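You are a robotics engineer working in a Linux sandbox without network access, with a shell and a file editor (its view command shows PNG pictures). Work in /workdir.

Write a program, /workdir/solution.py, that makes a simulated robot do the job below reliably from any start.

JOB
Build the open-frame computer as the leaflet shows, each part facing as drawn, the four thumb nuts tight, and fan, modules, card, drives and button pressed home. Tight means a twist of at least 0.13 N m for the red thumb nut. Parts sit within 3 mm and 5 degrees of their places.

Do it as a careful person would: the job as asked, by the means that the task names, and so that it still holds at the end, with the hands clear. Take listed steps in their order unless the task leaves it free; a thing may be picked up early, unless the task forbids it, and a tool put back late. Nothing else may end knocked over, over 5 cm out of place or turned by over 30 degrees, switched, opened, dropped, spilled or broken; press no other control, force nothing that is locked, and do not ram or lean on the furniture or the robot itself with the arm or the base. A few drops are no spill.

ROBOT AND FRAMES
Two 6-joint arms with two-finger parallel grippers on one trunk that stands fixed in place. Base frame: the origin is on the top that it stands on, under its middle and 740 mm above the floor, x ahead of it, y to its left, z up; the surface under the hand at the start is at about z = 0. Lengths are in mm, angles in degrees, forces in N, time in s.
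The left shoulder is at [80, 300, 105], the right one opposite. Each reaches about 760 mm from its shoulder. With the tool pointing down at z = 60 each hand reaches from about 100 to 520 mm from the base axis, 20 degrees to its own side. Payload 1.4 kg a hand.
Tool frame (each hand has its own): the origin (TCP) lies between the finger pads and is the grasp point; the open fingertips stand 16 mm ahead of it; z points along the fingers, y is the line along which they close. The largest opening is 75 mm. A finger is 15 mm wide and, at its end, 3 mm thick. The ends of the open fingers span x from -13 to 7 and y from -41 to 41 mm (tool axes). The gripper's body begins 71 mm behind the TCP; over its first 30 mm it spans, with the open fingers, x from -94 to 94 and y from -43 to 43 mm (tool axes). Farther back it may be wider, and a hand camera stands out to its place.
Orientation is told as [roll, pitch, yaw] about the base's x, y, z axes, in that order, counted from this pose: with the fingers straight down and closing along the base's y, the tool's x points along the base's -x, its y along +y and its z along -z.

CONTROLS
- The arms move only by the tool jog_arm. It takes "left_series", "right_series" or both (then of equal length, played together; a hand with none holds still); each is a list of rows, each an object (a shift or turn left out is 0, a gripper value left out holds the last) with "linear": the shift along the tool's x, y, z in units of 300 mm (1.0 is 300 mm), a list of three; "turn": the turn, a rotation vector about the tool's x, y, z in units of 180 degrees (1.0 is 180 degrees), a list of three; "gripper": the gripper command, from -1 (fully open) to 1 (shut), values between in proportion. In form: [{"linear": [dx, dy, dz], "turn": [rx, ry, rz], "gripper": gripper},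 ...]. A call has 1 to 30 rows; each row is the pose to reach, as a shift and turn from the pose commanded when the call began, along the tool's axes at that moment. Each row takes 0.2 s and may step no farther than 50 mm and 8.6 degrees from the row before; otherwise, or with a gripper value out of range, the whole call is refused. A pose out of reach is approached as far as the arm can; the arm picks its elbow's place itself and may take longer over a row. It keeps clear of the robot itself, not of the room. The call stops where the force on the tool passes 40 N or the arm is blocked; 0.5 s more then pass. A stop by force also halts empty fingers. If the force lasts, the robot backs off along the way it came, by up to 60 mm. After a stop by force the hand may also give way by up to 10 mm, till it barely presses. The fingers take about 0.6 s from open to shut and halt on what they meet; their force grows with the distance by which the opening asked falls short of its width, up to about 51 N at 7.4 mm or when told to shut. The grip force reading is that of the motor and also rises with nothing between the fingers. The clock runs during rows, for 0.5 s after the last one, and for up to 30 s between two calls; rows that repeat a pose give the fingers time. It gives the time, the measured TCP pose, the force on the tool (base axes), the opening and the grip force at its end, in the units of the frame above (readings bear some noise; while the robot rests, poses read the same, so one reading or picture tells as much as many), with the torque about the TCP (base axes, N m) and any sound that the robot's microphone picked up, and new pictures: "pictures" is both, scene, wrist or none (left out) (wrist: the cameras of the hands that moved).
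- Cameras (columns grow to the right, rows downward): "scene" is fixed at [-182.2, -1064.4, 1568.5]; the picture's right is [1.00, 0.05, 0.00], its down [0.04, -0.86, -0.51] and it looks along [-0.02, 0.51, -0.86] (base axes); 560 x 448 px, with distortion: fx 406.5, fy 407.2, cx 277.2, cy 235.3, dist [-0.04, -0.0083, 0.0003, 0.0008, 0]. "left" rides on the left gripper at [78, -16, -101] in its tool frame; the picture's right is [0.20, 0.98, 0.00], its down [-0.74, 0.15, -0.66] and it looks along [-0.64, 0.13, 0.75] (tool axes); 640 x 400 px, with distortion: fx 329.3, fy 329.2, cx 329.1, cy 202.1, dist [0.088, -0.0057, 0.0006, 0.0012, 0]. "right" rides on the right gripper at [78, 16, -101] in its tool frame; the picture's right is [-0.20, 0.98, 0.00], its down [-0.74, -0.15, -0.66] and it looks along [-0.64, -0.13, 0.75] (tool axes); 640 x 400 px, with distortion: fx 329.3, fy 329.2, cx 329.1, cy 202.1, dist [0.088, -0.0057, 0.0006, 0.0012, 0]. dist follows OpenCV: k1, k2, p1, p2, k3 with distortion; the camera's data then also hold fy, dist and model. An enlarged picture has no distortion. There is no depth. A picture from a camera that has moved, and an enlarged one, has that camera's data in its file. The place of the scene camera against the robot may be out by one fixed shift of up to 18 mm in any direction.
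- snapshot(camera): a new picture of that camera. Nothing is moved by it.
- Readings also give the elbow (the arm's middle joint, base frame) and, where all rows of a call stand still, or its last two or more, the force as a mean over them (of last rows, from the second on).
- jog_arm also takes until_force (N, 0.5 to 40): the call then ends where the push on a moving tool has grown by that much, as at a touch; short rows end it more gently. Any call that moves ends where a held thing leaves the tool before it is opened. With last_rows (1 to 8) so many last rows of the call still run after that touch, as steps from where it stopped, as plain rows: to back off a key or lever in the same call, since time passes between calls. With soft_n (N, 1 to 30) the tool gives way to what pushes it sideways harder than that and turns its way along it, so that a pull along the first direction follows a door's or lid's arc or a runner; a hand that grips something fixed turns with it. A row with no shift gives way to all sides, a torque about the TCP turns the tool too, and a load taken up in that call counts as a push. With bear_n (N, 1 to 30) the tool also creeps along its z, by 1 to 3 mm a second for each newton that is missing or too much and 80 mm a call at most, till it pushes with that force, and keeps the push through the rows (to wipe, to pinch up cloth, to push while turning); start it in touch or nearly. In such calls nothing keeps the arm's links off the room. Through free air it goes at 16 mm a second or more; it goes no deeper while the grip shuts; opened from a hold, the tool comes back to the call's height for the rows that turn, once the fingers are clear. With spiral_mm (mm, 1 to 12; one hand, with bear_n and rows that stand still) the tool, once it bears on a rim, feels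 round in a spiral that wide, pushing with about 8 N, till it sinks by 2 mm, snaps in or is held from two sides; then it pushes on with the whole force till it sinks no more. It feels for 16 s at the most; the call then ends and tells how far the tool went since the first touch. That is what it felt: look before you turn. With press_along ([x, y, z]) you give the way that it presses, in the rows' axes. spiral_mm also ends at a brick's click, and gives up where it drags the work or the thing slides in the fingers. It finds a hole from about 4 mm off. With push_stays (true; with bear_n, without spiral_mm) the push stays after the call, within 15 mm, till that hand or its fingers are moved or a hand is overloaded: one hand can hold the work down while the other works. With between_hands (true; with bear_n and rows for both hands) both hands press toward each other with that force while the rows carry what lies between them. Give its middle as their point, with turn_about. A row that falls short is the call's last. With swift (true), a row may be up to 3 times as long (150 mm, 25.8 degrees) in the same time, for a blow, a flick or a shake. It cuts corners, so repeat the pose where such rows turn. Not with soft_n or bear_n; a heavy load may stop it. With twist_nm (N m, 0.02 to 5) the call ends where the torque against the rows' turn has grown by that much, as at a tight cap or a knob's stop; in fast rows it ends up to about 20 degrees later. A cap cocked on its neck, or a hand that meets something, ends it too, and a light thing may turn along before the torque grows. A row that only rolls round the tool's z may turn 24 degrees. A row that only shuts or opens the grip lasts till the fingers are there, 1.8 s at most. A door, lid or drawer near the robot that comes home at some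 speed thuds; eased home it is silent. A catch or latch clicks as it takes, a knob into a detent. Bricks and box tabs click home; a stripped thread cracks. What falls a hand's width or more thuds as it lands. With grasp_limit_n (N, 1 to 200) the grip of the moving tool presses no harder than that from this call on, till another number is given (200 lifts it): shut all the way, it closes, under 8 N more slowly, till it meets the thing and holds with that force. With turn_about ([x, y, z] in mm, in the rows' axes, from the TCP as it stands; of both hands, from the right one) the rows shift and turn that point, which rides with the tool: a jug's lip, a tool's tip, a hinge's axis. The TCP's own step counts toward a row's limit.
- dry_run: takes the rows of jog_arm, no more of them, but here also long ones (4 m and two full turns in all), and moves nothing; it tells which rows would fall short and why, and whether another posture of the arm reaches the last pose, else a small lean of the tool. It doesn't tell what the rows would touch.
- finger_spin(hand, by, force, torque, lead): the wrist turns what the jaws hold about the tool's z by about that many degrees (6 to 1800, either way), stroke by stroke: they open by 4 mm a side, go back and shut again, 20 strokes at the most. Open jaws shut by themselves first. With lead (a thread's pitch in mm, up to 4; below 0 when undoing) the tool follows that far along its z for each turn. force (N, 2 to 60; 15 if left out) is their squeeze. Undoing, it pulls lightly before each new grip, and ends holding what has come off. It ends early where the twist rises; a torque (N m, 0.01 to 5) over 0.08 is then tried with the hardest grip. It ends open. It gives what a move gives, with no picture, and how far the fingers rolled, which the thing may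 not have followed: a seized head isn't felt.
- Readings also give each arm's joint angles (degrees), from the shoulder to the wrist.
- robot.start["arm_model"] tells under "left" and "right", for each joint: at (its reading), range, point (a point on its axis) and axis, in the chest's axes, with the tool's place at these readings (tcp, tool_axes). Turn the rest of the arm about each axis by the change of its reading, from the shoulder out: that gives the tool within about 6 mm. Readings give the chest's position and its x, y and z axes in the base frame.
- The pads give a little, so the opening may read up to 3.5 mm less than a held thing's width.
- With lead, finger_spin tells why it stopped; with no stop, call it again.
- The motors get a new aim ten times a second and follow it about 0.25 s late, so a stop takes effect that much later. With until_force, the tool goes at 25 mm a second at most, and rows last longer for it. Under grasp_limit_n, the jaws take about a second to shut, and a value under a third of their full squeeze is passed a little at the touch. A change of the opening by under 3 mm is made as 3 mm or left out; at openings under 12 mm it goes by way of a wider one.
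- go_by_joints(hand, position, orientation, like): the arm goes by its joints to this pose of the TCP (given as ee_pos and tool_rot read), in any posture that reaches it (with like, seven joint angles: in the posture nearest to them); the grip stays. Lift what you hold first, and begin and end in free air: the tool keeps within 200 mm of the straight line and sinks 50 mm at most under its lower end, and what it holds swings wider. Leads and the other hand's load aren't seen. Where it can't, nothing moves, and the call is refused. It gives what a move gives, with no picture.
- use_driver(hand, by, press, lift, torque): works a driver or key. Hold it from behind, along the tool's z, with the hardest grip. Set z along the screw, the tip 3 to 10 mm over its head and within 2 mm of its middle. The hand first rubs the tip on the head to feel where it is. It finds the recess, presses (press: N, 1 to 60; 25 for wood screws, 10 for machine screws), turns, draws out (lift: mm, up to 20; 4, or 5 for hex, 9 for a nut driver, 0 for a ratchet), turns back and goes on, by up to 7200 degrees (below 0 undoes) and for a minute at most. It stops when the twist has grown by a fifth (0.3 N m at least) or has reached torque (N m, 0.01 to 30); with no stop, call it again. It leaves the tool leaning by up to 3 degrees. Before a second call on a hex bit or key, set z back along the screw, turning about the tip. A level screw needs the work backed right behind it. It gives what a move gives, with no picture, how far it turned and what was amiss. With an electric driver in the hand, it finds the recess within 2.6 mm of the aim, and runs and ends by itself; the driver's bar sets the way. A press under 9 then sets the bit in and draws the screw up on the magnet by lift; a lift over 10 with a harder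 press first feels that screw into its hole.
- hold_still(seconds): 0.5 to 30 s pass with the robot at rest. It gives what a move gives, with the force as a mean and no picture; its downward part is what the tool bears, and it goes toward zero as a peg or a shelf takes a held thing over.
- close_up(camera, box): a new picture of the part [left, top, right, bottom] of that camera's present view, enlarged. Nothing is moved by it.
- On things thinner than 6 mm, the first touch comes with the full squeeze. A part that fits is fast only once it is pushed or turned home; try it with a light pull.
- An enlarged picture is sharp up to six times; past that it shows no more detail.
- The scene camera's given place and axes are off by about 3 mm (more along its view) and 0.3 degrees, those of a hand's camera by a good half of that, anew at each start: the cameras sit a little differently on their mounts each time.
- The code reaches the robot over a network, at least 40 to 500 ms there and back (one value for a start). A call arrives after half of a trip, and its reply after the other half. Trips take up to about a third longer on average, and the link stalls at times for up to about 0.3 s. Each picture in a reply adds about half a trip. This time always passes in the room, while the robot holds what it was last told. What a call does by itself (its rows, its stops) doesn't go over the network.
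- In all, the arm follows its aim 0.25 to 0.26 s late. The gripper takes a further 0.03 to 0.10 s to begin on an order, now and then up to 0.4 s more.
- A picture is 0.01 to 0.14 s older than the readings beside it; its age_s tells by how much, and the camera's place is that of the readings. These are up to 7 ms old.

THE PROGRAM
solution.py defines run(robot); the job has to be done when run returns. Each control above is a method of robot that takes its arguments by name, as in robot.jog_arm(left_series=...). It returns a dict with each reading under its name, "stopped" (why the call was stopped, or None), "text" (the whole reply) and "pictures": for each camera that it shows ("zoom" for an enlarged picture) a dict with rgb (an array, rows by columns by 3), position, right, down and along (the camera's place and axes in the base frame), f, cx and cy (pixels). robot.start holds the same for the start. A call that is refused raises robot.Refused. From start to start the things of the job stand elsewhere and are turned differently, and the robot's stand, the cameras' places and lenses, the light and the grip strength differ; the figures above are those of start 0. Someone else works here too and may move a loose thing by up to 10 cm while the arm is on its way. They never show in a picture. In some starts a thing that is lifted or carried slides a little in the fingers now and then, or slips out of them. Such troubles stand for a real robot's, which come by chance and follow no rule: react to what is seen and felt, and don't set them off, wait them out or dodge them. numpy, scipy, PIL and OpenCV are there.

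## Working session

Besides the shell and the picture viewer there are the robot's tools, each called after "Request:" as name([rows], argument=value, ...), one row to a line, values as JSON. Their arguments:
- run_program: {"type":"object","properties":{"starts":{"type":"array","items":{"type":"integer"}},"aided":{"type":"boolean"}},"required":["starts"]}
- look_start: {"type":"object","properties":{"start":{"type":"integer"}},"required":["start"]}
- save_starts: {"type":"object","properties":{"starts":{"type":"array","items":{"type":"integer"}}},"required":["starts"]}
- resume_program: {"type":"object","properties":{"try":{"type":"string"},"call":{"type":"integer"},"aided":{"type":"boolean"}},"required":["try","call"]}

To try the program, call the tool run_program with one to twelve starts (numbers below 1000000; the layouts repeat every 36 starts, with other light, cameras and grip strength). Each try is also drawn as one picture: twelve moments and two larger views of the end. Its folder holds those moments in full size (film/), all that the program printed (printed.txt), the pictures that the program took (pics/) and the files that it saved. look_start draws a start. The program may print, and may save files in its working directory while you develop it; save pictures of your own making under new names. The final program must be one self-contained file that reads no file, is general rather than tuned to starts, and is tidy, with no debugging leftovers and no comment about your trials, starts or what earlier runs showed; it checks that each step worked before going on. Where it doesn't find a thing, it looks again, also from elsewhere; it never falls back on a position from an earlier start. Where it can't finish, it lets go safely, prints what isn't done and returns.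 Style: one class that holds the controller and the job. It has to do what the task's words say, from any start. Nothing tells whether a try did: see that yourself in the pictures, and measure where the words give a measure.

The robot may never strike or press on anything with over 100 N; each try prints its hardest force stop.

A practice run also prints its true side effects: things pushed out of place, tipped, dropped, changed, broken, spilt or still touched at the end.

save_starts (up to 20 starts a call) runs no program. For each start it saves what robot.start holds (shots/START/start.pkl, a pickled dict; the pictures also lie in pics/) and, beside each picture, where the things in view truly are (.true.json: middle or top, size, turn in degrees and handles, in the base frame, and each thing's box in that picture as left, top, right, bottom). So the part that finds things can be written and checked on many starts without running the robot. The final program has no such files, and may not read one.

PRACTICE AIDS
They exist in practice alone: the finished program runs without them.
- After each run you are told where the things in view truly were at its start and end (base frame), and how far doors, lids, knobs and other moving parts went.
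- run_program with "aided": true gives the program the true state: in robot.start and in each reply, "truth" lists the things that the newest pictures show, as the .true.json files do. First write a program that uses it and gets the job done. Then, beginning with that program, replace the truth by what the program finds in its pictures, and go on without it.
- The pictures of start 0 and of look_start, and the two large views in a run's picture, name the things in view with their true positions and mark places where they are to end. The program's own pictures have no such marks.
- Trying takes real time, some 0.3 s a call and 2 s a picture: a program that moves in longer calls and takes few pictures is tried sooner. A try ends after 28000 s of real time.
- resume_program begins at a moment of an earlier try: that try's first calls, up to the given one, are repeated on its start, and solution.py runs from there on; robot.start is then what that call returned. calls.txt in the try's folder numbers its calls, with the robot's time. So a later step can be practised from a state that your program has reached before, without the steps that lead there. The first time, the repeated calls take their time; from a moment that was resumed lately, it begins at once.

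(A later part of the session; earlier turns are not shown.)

View /tmp/m.png

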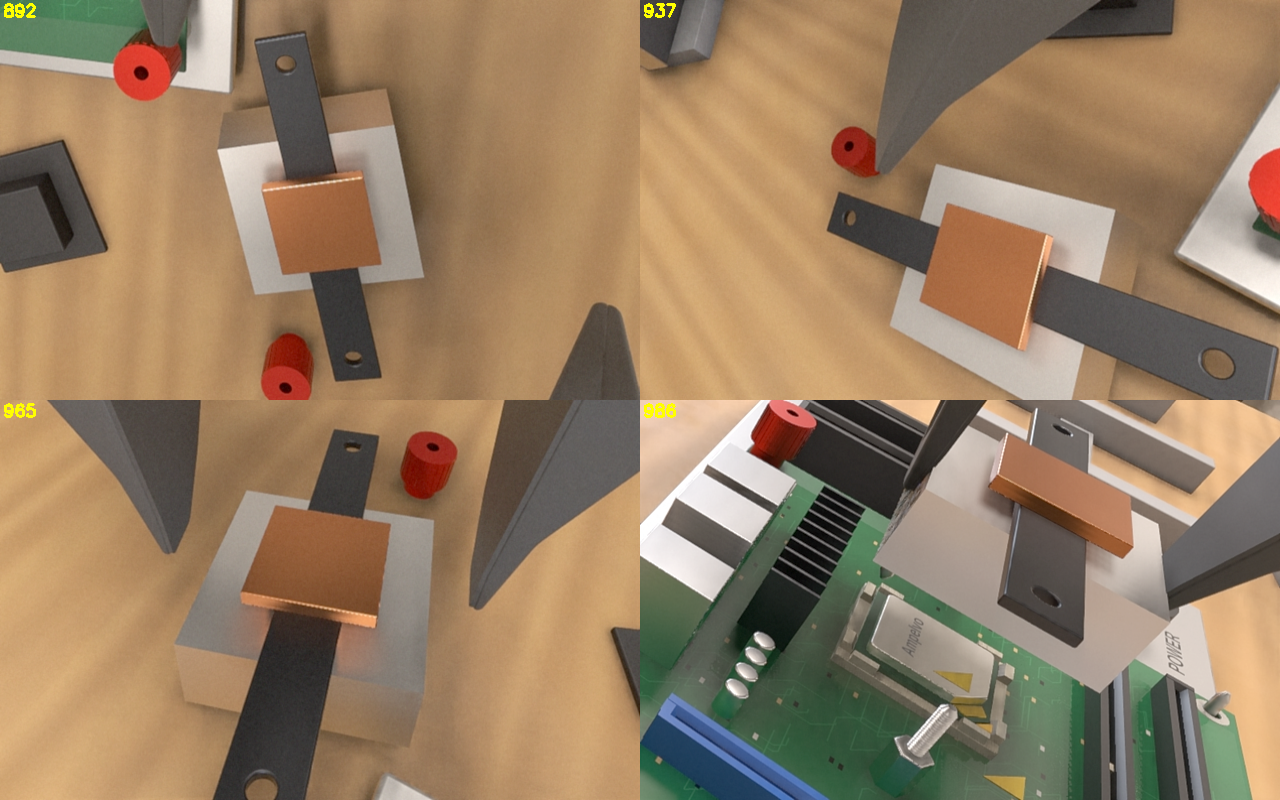

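```bash
cd /workdir && ls && cmp solution.py dev/fallback_053.py && echo same && wc -l solution.py src/*.py
```

```text
cal.py
cal2.py
cal2_models.py
ck.py
cl.py
colours.py
det0.py
det1.py
dev
ed.py
feas.py
final.py
fr.py
hang.py
ho.py
jl.py
k0.py
keepfit.py
keepfit2.py
lagfit.py
last.sh
lastpics.py
lay.py
mk.sh
mont.py
near.py
pics
rect.py
rng.py
runs
sc.py
scale.py
scores.py
see.py
shots
show.py
solution.py
src
stands.py
start0
summ.py
tab.py
unreach.py
wrap.py
same
  2326 solution.py
   176 src/a_geom.py
   209 src/b_shapes.py
   183 src/c_vision.py
   137 src/c_wspot.py
   129 src/d_parts.py
   550 src/e_ctrl.py
   298 src/f_find.py
   152 src/g_plan.py
   322 src/h_hand.py
    81 src/i_nuts.py
    94 src/j_job.py
     2 src/z_dev.py
  4659 total
```

```bash
cd /workdir && cat src/a_geom.py src/b_shapes.py
```

```text
"""Builds the open-frame computer.

Every part has a small solid model. The hand cameras fit these models to their pictures, and a Kalman
filter turns the fits into the places of the parts and the errors of the arms' readings. Moves are planned
in joint space against the same models. Lengths are in mm, joint angles in degrees.
"""
import functools
import itertools
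from collections import Counter
from types import SimpleNamespace as Record

import cv2
import numpy as np
from scipy.linalg import block_diag
from scipy.ndimage import distance_transform_edt
from scipy.spatial.distance import cdist
from scipy.spatial.transform import Rotation

# ---------------------------------------------------------------- rigid motions

DEG = np.pi / 180
EYE = np.eye(4)


def pose(R=np.eye(3), p=(0, 0, 0)):
    T = np.eye(4)
    T[:3, :3], T[:3, 3] = R, p
    return T


def spin(vector):
    return cv2.Rodrigues(np.array(vector, float))[0]


def at(x=0., y=0., z=0., yaw=0., pitch=0., roll=0.):
    return pose(spin([0, 0, yaw * DEG]) @ spin([0, pitch * DEG, 0]) @ spin([roll * DEG, 0, 0]), (x, y, z))


def inv(T):
    return np.linalg.inv(T)


def apply(T, points):
    shift = T[..., :3, 3]
    return np.asarray(points, float) @ np.swapaxes(T[..., :3, :3], -1, -2) + (shift if T.ndim == 2 else shift[:, None])


def nudge(T, step):
    """T moved by a shift and a rotation vector along its own axes."""
    return T @ pose(spin(step[3:]), step[:3])


def between(A, B):
    """The step with which nudge takes A to B."""
    D = inv(A) @ B
    return np.r_[D[:3, 3], Rotation.from_matrix(D[:3, :3]).as_rotvec()]


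def adjoint(T):
    """Carries a small step given in the frame T over to the frame that T is given in."""
    A = np.kron(np.eye(2), T[:3, :3])
    A[:3, 3:] = np.cross(T[:3, 3], T[:3, :3].T).T
    return A


def spread(shift, turn):
    """A covariance of steps from deviations in mm and degrees."""
    return np.diag(np.r_[np.ones(3) * shift, np.ones(3) * turn * DEG] ** 2)


def level(T):
    """The upright pose on the table under T."""
    return at(T[0, 3], T[1, 3], 0, np.arctan2(T[1, 0], T[0, 0]) / DEG)


def norm(v):
    return np.linalg.norm(v, axis=-1)


# ---------------------------------------------------------------- the arm

DOWN = at(pitch=180)
LINKS = [((0, 0, 0), 2), ((20, 0, 0), 1), ((0, 0, 264), 1), ((245, 0, 60), 1), ((74, 0, 0), 2), ((0, 0, 0), 0)]
FLANGE = at(166.3, 0, -44, pitch=90)
LOW = np.array([-140, -80, -64, -88, -88, -118.])
HIGH = np.array([140, 118, 85, 88, 88, 118.])
FRICTION = np.array([[-.4, 0, 0, -.55, -.68, -.76], [.4, 0, 0, .55, .68, .76]])
FRICTION_BY_LOAD = np.array([[0, -1.3, -1.25, -2.4, -2, -2], [0, .93, .9, 1.8, 2, 2]])
SCATTER = np.array([.1, .3, .45, .2, .1, .1])
STIFFNESS = np.array([80, 80, 80, 10, 10, 10]) * 1000 * DEG
FINGER = [(-71, -94, 7, 2, 28), (-52, -67.5, 5.1, 3.8, 25.1), (-10.4, -28.5, 5.35, .67, 7.6), (15, -6.3, 5.7, 0, 2.93),
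          (16, -3, 4, 0, 2)]
OPEN = 75.
ARM_BALLS = ([(1, (0, 0, z), 46) for z in (0, 70, 135, 200, 264)] + [(2, (x, 0, 60), 42) for x in (60, 120, 180, 245)]
             + [(3, (37, 0, 0), 40), (3, (74, 0, 55), 42)])

# Capsules (two ends and a radius): the upper arm in its own frame; both feet and the mast, from the left shoulder.
UPPER_ARM = [((-4, 0, -14), (-10, 0, 264), 41), ((4, 0, 0), (4, 0, 44), 40)]
TRUNK = [((-32, 0, -96), (0, 0, -8), 58), ((2, -77, -69), (2, 77, -69), 35), ((-32, -600, -96), (0, -600, -8), 88),
         ((2, -677, -69), (2, -523, -69), 35), ((-24, -295, -97), (-130, -297, 160), 22)]


def chain(base, q):
    """The frames of the six links and of the tool, for any number of postures."""
    q = np.asarray(q, float) * DEG
    T, frames = base, []
    for joint, (offset, axis) in enumerate(LINKS):
        link = np.tile(pose(p=offset), q.shape[:-1] + (1, 1))
        a, b = (axis + 1) % 3, (axis + 2) % 3
        link[..., a, a] = link[..., b, b] = np.cos(q[..., joint])
        link[..., b, a] = np.sin(q[..., joint])
        link[..., a, b] = -link[..., b, a]
        T = T @ link
        frames.append(T)
    return np.stack(frames + [T @ FLANGE], -3)


def posture(base, tool):
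    """The joint angles for tool poses; NaN where they are too far."""
    T = inv(base) @ tool @ inv(FLANGE)
    x, y, z = np.moveaxis(T[..., :3, 3], -1, 0)
    swing = np.arctan2(y, x)
    c, s = np.cos(swing)[..., None], np.sin(swing)[..., None]
    out, across = c * T[..., 0, :3] + s * T[..., 1, :3], c * T[..., 1, :3] - s * T[..., 0, :3]
    pitch = np.arctan2(-T[..., 2, 0], out[..., 0])
    pitch = np.where(pitch < -2, pitch + 2 * np.pi, pitch)
    r, h = np.hypot(x, y) - 20 - 74 * np.cos(pitch), z + 74 * np.sin(pitch)
    d, upper, fore = np.hypot(r, h), 264, np.hypot(245, 60)
    with np.errstate(invalid='ignore'):
        shoulder = np.pi / 2 - np.arctan2(h, r) - np.arccos((upper ** 2 + d * d - fore ** 2) / (2 * upper * d))
        elbow = np.pi / 2 + np.arctan2(60, 245) - np.arccos((upper ** 2 + fore ** 2 - d * d) / (2 * upper * fore))
    return np.stack([swing, shoulder, elbow, pitch - shoulder - elbow, np.arcsin(np.clip(across[..., 0], -1, 1)),
                     np.arctan2(-across[..., 2], across[..., 1])], -1) / DEG


def jacobian(frames, T):
    """The step of the frame T, riding on the tool, for a degree of each joint."""
    axes = np.array([frames[j][:3, axis] for j, (_, axis) in enumerate(LINKS)]) * DEG
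    return np.c_[np.cross(axes, T[:3, 3] - frames[:6, :3, 3]) @ T[:3, :3], axes @ T[:3, :3]].T


def hand_balls(width, side):
    """Balls (x, y, z, radius) that fill the fingers, the gripper and its camera."""
    balls = []
    for z in (14.5, 10, 4, -3, -11, -21, -34, -49, -64):
        back, front, thick = (np.interp(z, [f[0] for f in FINGER], [f[k] for f in FINGER]) for k in (1, 2, 4))
        r = thick / 2
        for x in np.linspace(back + r, front - r, 4):
            balls += [(x, sign * (width / 2 + r), z, r * (1 if z > -15 else 1.15)) for sign in (-1, 1)]
    balls += [(x, y, -88, 23) for x in (-74, -44, -14) for y in (-36, 0, 36)]
    balls += [(-44, 0, -120, 40), (-44, 0, -160, 42), (30, -8 * side, -118, 14), (78, -16 * side, -103, 25)]
    return np.array(balls)


def guarded_balls(width, side):
    """Balls on the tool that the robot itself keeps off its body."""
    fingers = [(0, 0, 6, 11), (-29, 7, -22, 10), (-56, -6, -70, 38), (-87, 20, -61, 8), (0, 16, -52, 12)]
    pairs = [(x, y + width / 2, z, r) for x, y, z, r in fingers] + [(-81, 31, -76, 12), (-7, 32, -79, 14)]
    return np.array([(x, y * sign, z, r) for x, y, z, r in pairs for sign in (-1, 1)]
                    + [(-47, 0, -123, 33), (-44, 0, -192, 38), (83, -19 * side, -113, 18)])


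def off_capsule(points, radii, a, b, radius):
    """The narrowest gap between each row of balls and a capsule."""
    points, axis = points - a, np.subtract(b, a)
    return (norm(points - np.clip(points @ axis / (axis @ axis), 0, 1)[..., None] * axis) - radii).min(-1) - radius


def own_gap(side, q, balls):
    """The gap that is left, in each posture, before the robot holds balls on the tool off its upper arm, either
    arm's foot or its mast, or before the wrist passes over its own foot."""
    frames, radii = chain(EYE, q), np.r_[balls[:, 3], 41, 22]
    X = np.concatenate([apply(frames[:, 6], balls[:, :3]), apply(frames[:, 3], [(40, 0, 53), (98, 0, 83)])], 1)
    on_arm, X = (X - frames[:, 1, None, :3, 3]) @ frames[:, 1, :3, :3], X * [1, side, 1]
    gaps = [off_capsule(on_arm, radii, *each) for each in UPPER_ARM] + [off_capsule(X, radii, *each) for each in TRUNK]
    return np.min(gaps + [(inv(frames[:, 0]) @ frames[:, 4])[:, 0, 3] / 2 - 22], 0)
# ---------------------------------------------------------------- solid models

COLOURS = dict(wood=(165, 115, 65), pcb=(32, 105, 56), black=(42, 42, 42), hole=(14, 14, 14), blue=(40, 85, 155),
               cream=(215, 205, 180), yellow=(225, 185, 50), plate=(172, 172, 170), white=(215, 212, 200),
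               red=(165, 25, 15), purple=(95, 50, 140), orange=(215, 115, 45), green=(65, 160, 70),
               grey=(108, 108, 108), steel=(150, 150, 150), teal=(22, 48, 54))
INK = .03


def prism(outline, z0, z1, colour, weight=1., T=EYE, top=None, circle=None):
    """A convex solid. Its weight tells how much its edges count in a fit."""
    outline = np.array(outline, float)
    return Record(foot=outline, top=outline if top is None else np.array(top, float), z=(z0, z1), colour=colour,
                  weight=weight, T=T, circle=circle, bevel=0.)


def oblong(x0, x1, y0, y1):
    return [(x0, y0), (x1, y0), (x1, y1), (x0, y1)]


def box(x, y, length, width, *rest):
    return prism(oblong(x - length / 2, x + length / 2, y - width / 2, y + width / 2), *rest)


def rounded(bevel, solid):
    """The box with its edges taken off."""
    solid.bevel = bevel
    return solid


def disc(x, y, r, *rest):
    a = np.arange(16) * np.pi / 8
    return prism(np.c_[x + 1.01 * r * np.cos(a), y + 1.01 * r * np.sin(a)], *rest, circle=(x, y, r))


def ticks(length, step):
    n = max(int(length / step + .4), 1)
    return (np.arange(n)[:, None] + .5) / n


def solid_edges(s, step):
    """For each edge, rows of point, tangent and radius; a radius marks the outline of a cylinder."""
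    (z0, z1), runs = s.z, []
    if s.bevel:
        low, high = np.r_[s.foot[0], z0], np.r_[s.foot[2], z1]
        cores = [(low + cut, high - cut) for cut in s.bevel * (1 - np.eye(3))]
        return [run for a, b in cores
                for run in solid_edges(prism(oblong(a[0], b[0], a[1], b[1]), a[2], b[2], ''), step)]
    levels = [(s.top, z1)] if z1 - z0 < .3 else [(s.foot, z0), (s.top, z1)]

    def line(a, b, radius=0.):
        u = ticks(norm(b - a), step)
        runs.append(np.c_[a + u * (b - a), 0 * u + (b - a) / norm(b - a), 0 * u + radius])

    if s.circle:
        x, y, r = s.circle
        a = ticks(max(6.3 * r, 16 * step), step) * 2 * np.pi
        runs += [np.c_[x + r * np.cos(a), y + r * np.sin(a), z + 0 * a, -np.sin(a), np.cos(a), 0 * a, 0 * a]
                 for _, z in levels]
        for sign in (-1, 1)[:2 * len(levels) - 2]:
            line(np.r_[x, y, z0], np.r_[x, y, z1], sign * r)
    else:
        for i in range(len(s.foot)):
            for ring, z in levels:
                line(np.r_[ring[i - 1], z], np.r_[ring[i], z])
            if len(levels) > 1:
                line(np.r_[s.foot[i], z0], np.r_[s.top[i], z1])
    return [np.c_[apply(s.T, rows[:, :3]), rows[:, 3:6] @ s.T[:3, :3].T, rows[:, 6]] for rows in runs]


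def shape(solids, step=.8):
    """Prepares solids for ray casting (planes), for fitting (edge points) and for planning (boxes)."""
    planes, edges, corners, boxes = [], [np.zeros((0, 10))], [], []
    for k, s in enumerate(solids):
        foot, top = np.insert(s.foot, 2, s.z[0], 1), np.insert(s.top, 2, s.z[1], 1)
        n = np.cross(np.roll(foot, -1, 0) - foot, top - foot)
        n = np.r_[n / norm(n)[:, None], [[0, 0, 1], [0, 0, -1]]]
        d = (n * np.r_[foot, top[:1], foot[:1]]).sum(1)
        if s.bevel:
            a, b = np.nonzero(np.triu(np.abs(n @ n.T) < .5))
            n, d = np.r_[n, (n[a] + n[b]) / 2 ** .5], np.r_[d, (d[a] + d[b] - s.bevel) / 2 ** .5]
        n = n @ s.T[:3, :3].T
        planes.append(np.c_[n, d + n @ s.T[:3, 3], np.full(len(n), k)])
        own = np.r_[foot, top]
        corners.append(apply(s.T, own))
        if s.z[1] - s.z[0] > .3:
            boxes.append((s.T @ pose(p=(own.min(0) + own.max(0)) / 2), np.ptp(own, axis=0) / 2))
        for rows in solid_edges(s, step) if s.weight else ():
            edges.append(np.c_[rows, np.tile([k, s.weight, len(edges)], (len(rows), 1))])
    planes, corners = np.concatenate(planes).astype(np.float32), np.concatenate(corners)
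    owner = planes[:, 4].astype(int)
    hull = np.concatenate([apply(T, list(itertools.product(*(np.linspace(-h, h, int(h / 9) + 2) for h in half))))
                           for T, half in sorted(boxes, key=lambda b: -np.sort(b[1])[1:].prod())[:3]])
    return Record(normals=planes[:, :3], offsets=planes[:, 3], owner=owner,
                  first=np.searchsorted(owner, np.arange(len(solids))), edges=np.concatenate(edges), hull=hull,
                  names=np.array([s.colour for s in solids]), sharp=np.array([not s.bevel for s in solids]),
                  colours=np.array([COLOURS[s.colour] for s in solids], float),
                  middle=(corners.min(0) + corners.max(0)) / 2, radius=norm(np.ptp(corners, axis=0)) / 2,
                  box_poses=np.array([b[0] for b in boxes]), box_halves=np.array([b[1] for b in boxes]))


def gripper_shape(width, weight=0.):
    solids = [box(-42, 0, 104, 110, -110, -68, 'black', 0)]
    for sign in (-1, 1):
        rings = [oblong(back, front, *sorted(sign * (width / 2 + np.array([gap, thick]))))
                 for _, back, front, gap, thick in FINGER]
        solids += [prism(rings[k], FINGER[k][0], FINGER[k + 1][0], 'black', weight * (k > 0), top=rings[k + 1])
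                   for k in range(4)]
    return shape(solids)


CORNERS = [(-1, -1), (1, 1), (-1, 1), (1, -1)]
HOLES = [(94.3 * a, 77.3 * b) for a, b in CORNERS]
POSTS = [(-33, 8.1), (77.2, 8.1)]
SOCKET = (22.1, 8.1)
SLOTS = [(16, -42), (16, -62)]
CARD_SLOT = (-69.1, 14.1)
BOARD_X = -52
BAYS = [(133.7, 40.3), (93.6, 40.3)]
RING = (113.7, -55)
PLATE_Z = 16.
STUD = 30.


def frame_solids():
    solids = [box(0, 0, 336, 195.4, -5.4, 0, 'plate'), disc(*RING, 19, 0, 16.2, 'black'),
              disc(*RING, 10.6, 16.2, 16.2 + INK, 'hole', .5)]
    for (x, y), top in zip(HOLES, (STUD, STUD, STUD - 4, STUD - 4)):
        solids += [disc(BOARD_X + x, y, 2, 0, top - 2, 'steel'), disc(BOARD_X + x, y, .8, top - 2, top, 'steel', 0)]
    for x, y in BAYS:
        solids += [box(x, y, 15.6, 78.6, 0, 24.1, 'black'), box(x, y, 10.5, 73.8, 24.1, 24.1 + INK, 'hole', .5)]
    return solids


def board_solids():
    sx, sy = SOCKET
    solids = [box(0, 0, 203, 170, -1.6, 0, 'pcb'), box(sx, sy, 45, 45, 0, 2.9, 'cream'),
              prism([(-9.1, -23), (1.3, -23), (-9.1, -12.6)], 0, INK, 'yellow'),
              box(22.1, 49.9, 64.2, 15.2, 0, 19.8, 'black', .3), box(*CARD_SLOT, 9.1, 91.6, 0, 10, 'blue')]
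    for x, y in HOLES:
        solids += [disc(x, y, 5.1, 0, INK, 'white', 2), disc(x, y, 2.65, 0, 2 * INK, 'steel')]
    for x, y in SLOTS:
        solids += [box(x, y, 140.6, 8.5, 0, 7.15, 'black'), box(x, y, 136.1, 4, 7.15, 7.15 + INK, 'hole', .3)]
    for a, b in CORNERS:
        solids += [box(sx + 21 * a, sy + 15.25 * b, 3.2, 7.1, 2.9, 5.5, 'cream', .5),
                   box(sx + 15.25 * a, sy + 21 * b, 7.1, 3.2, 2.9, 5.5, 'cream', .5)]
    for x, y in POSTS:
        solids += [disc(x, y, 4, 0, 11.6, 'steel', 0), disc(x, y, 2, 11.6, 24.5, 'steel', .5),
                   disc(x, y, .8, 24.5, 26.5, 'steel', 0)]
    for k in range(4):
        solids += [disc(-22.1 - 8 * k, 48.2, 3, 0, 7.5, 'steel', 0),
                   disc(-22.1 - 8 * k, 48.2, 2.8, 7.5, 7.5 + INK, 'white', .5)]
    return solids + [box(x, 74.3, length, 22, 0, height, 'steel', .5)
                     for x, length, height in ((-36.1, 18, 23.7), (-12, 20, 29.7), (14, 20, 29.7), (40.1, 18, 17.7))]


def cut_square(half, cut):
    return [(cut - half, -half), (half, -half), (half, half), (-half, half), (-half, cut - half)]


def sink_solids():
    solids = [box(0, 0, 55.3, 56.1, 4.2, 29.6, 'steel'), box(0, 0, 127.9, 15.9, 3.8, 6.3, 'black', 1.5),
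              box(0, 0, 30, 30, 0, 4.2, 'steel', 0)]
    for a in (-1, 1):
        solids += [disc(55 * a, 0, 3, 6.3, 6.3 + INK, 'steel', 2), disc(23.5 * a, 23.5 * a, 2, 29.6, 35, 'steel', .5)]
    return solids


def card_solids():
    solids = [rounded(1.4, box(0, -3.75, 17.8, 142.5, 11.4, 70.5, 'black')), box(0, .5, 1.6, 85, 0, 11.4, 'yellow', 0),
              box(0, -44.2, 12.3, 48.3, 70.5, 70.5 + INK, 'green', 2), box(0, 68.1, 17.8, 1.3, 11.6, 76, 'steel', .5)]
    face = at(8.9, yaw=90, roll=90)
    for y in (-40, 22.5):
        solids += [disc(y, 39.4, 25.25, 0, INK, 'green', 1, face), disc(y, 39.4, 22.6, 0, 2 * INK, 'black', 1, face)]
    return solids


SHAPES = dict(
    frame=shape(frame_solids(), 1.5),
    board=shape(board_solids(), 1.5),
    spacer=shape([disc(0, 0, 6.5, 0, 16, 'white'), disc(0, 0, 2.5, 16, 16 + INK, 'grey')]),
    nut=shape([disc(0, 0, 8.8, 6.1, 20, 'red'), disc(0, 0, 6.1, 0, 6.1, 'red'), disc(0, 0, 2.3, 20, 20 + INK, 'hole')]),
    button=shape([disc(0, 0, 10.05, 0, 13.1, 'black'), disc(0, 0, 13.5, 13.1, 21.2, 'steel'),
                  disc(0, 0, 9.5, 21.2, 23.2, 'green')]),
    chip=shape([prism(cut_square(18.85, 5.05), 0, 1.5, 'pcb'), prism(cut_square(15.95, 7.9), 1.5, 4.3, 'steel'),
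                prism([(-11.05, -11.05), (-.7, -11.05), (-11.05, -.7)], 4.3, 4.3 + INK, 'yellow')]),
    sink=shape(sink_solids()),
    fan=shape([box(0, 0, 56, 56, 0, 15, 'black'), disc(0, 0, 26.3, 15, 15 + INK, 'teal', .5),
               disc(0, 0, 7.5, 15, 15 + 2 * INK, 'white', 0)]
              + [disc(23.6 * a, 23.6 * b, 2.2, 15, 15 + INK, 'hole', 2) for a, b in CORNERS]),
    module=shape([rounded(.45, box(0, 0, 130.3, 6.56, 8.4, 34, 'white')),
                  box(45.2, 0, 29.8, 7.08, 26.2, 34.1, 'purple', 2),
                  box(0, 0, 133, 1.2, 5, 8.4, 'pcb', 0), box(0, 0, 133, 1.3, .3, 5, 'yellow', .3)]),
    card=shape(card_solids()),
    drive=shape([box(0, 0, 6.75, 70, 6, 100, 'blue'), box(0, 27.6, 7.4, 15.4, 94.5, 100.3, 'orange', 2),
                 box(0, -6, 6.75, 58, 0, 6, 'black', .5),
                 box(0, 61.7, 56.4, 61, 0, INK, 'white', 1, at(3.38, yaw=90, roll=90))]),
    chip_stand=shape([box(0, 0, 48, 48, 0, 3, 'black'), box(0, 0, 26, 26, 3, 14, 'black', 0)]),
    module_stand=shape([box(0, 0, 152, 70, 0, 10.5, 'grey')]),
    card_stand=shape([box(0, 0, 60, 120, 0, 15, 'grey')]),
    drive_stand=shape([box(0, 0, 80, 90, 0, 22, 'grey')]),
    board_stand=shape([box(0, 0, 136, 140, 0, 20, 'grey', 0)]),
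    leaflet=shape([box(0, -3, 420, 6, 0, 297, 'white', 1, at(0, -96, 0, roll=-27))], 3),
)
LYING = dict(spacer=[at(-8, 0, 6.5, pitch=90)], nut=[at(-13, 0, 8.8, pitch=90)], button=[at(-17, 0, 13.5, pitch=90)],
             module=[at(0, 17.15 * side, 3.3, roll=90 * side) for side in (1, -1)],
             card=[at(0, -35.25 * side, 8.9, 90, 90 * side) for side in (1, -1)],
             drive=[at(-50 * side, 0, 3.4, pitch=90 * side) for side in (1, -1)])
```

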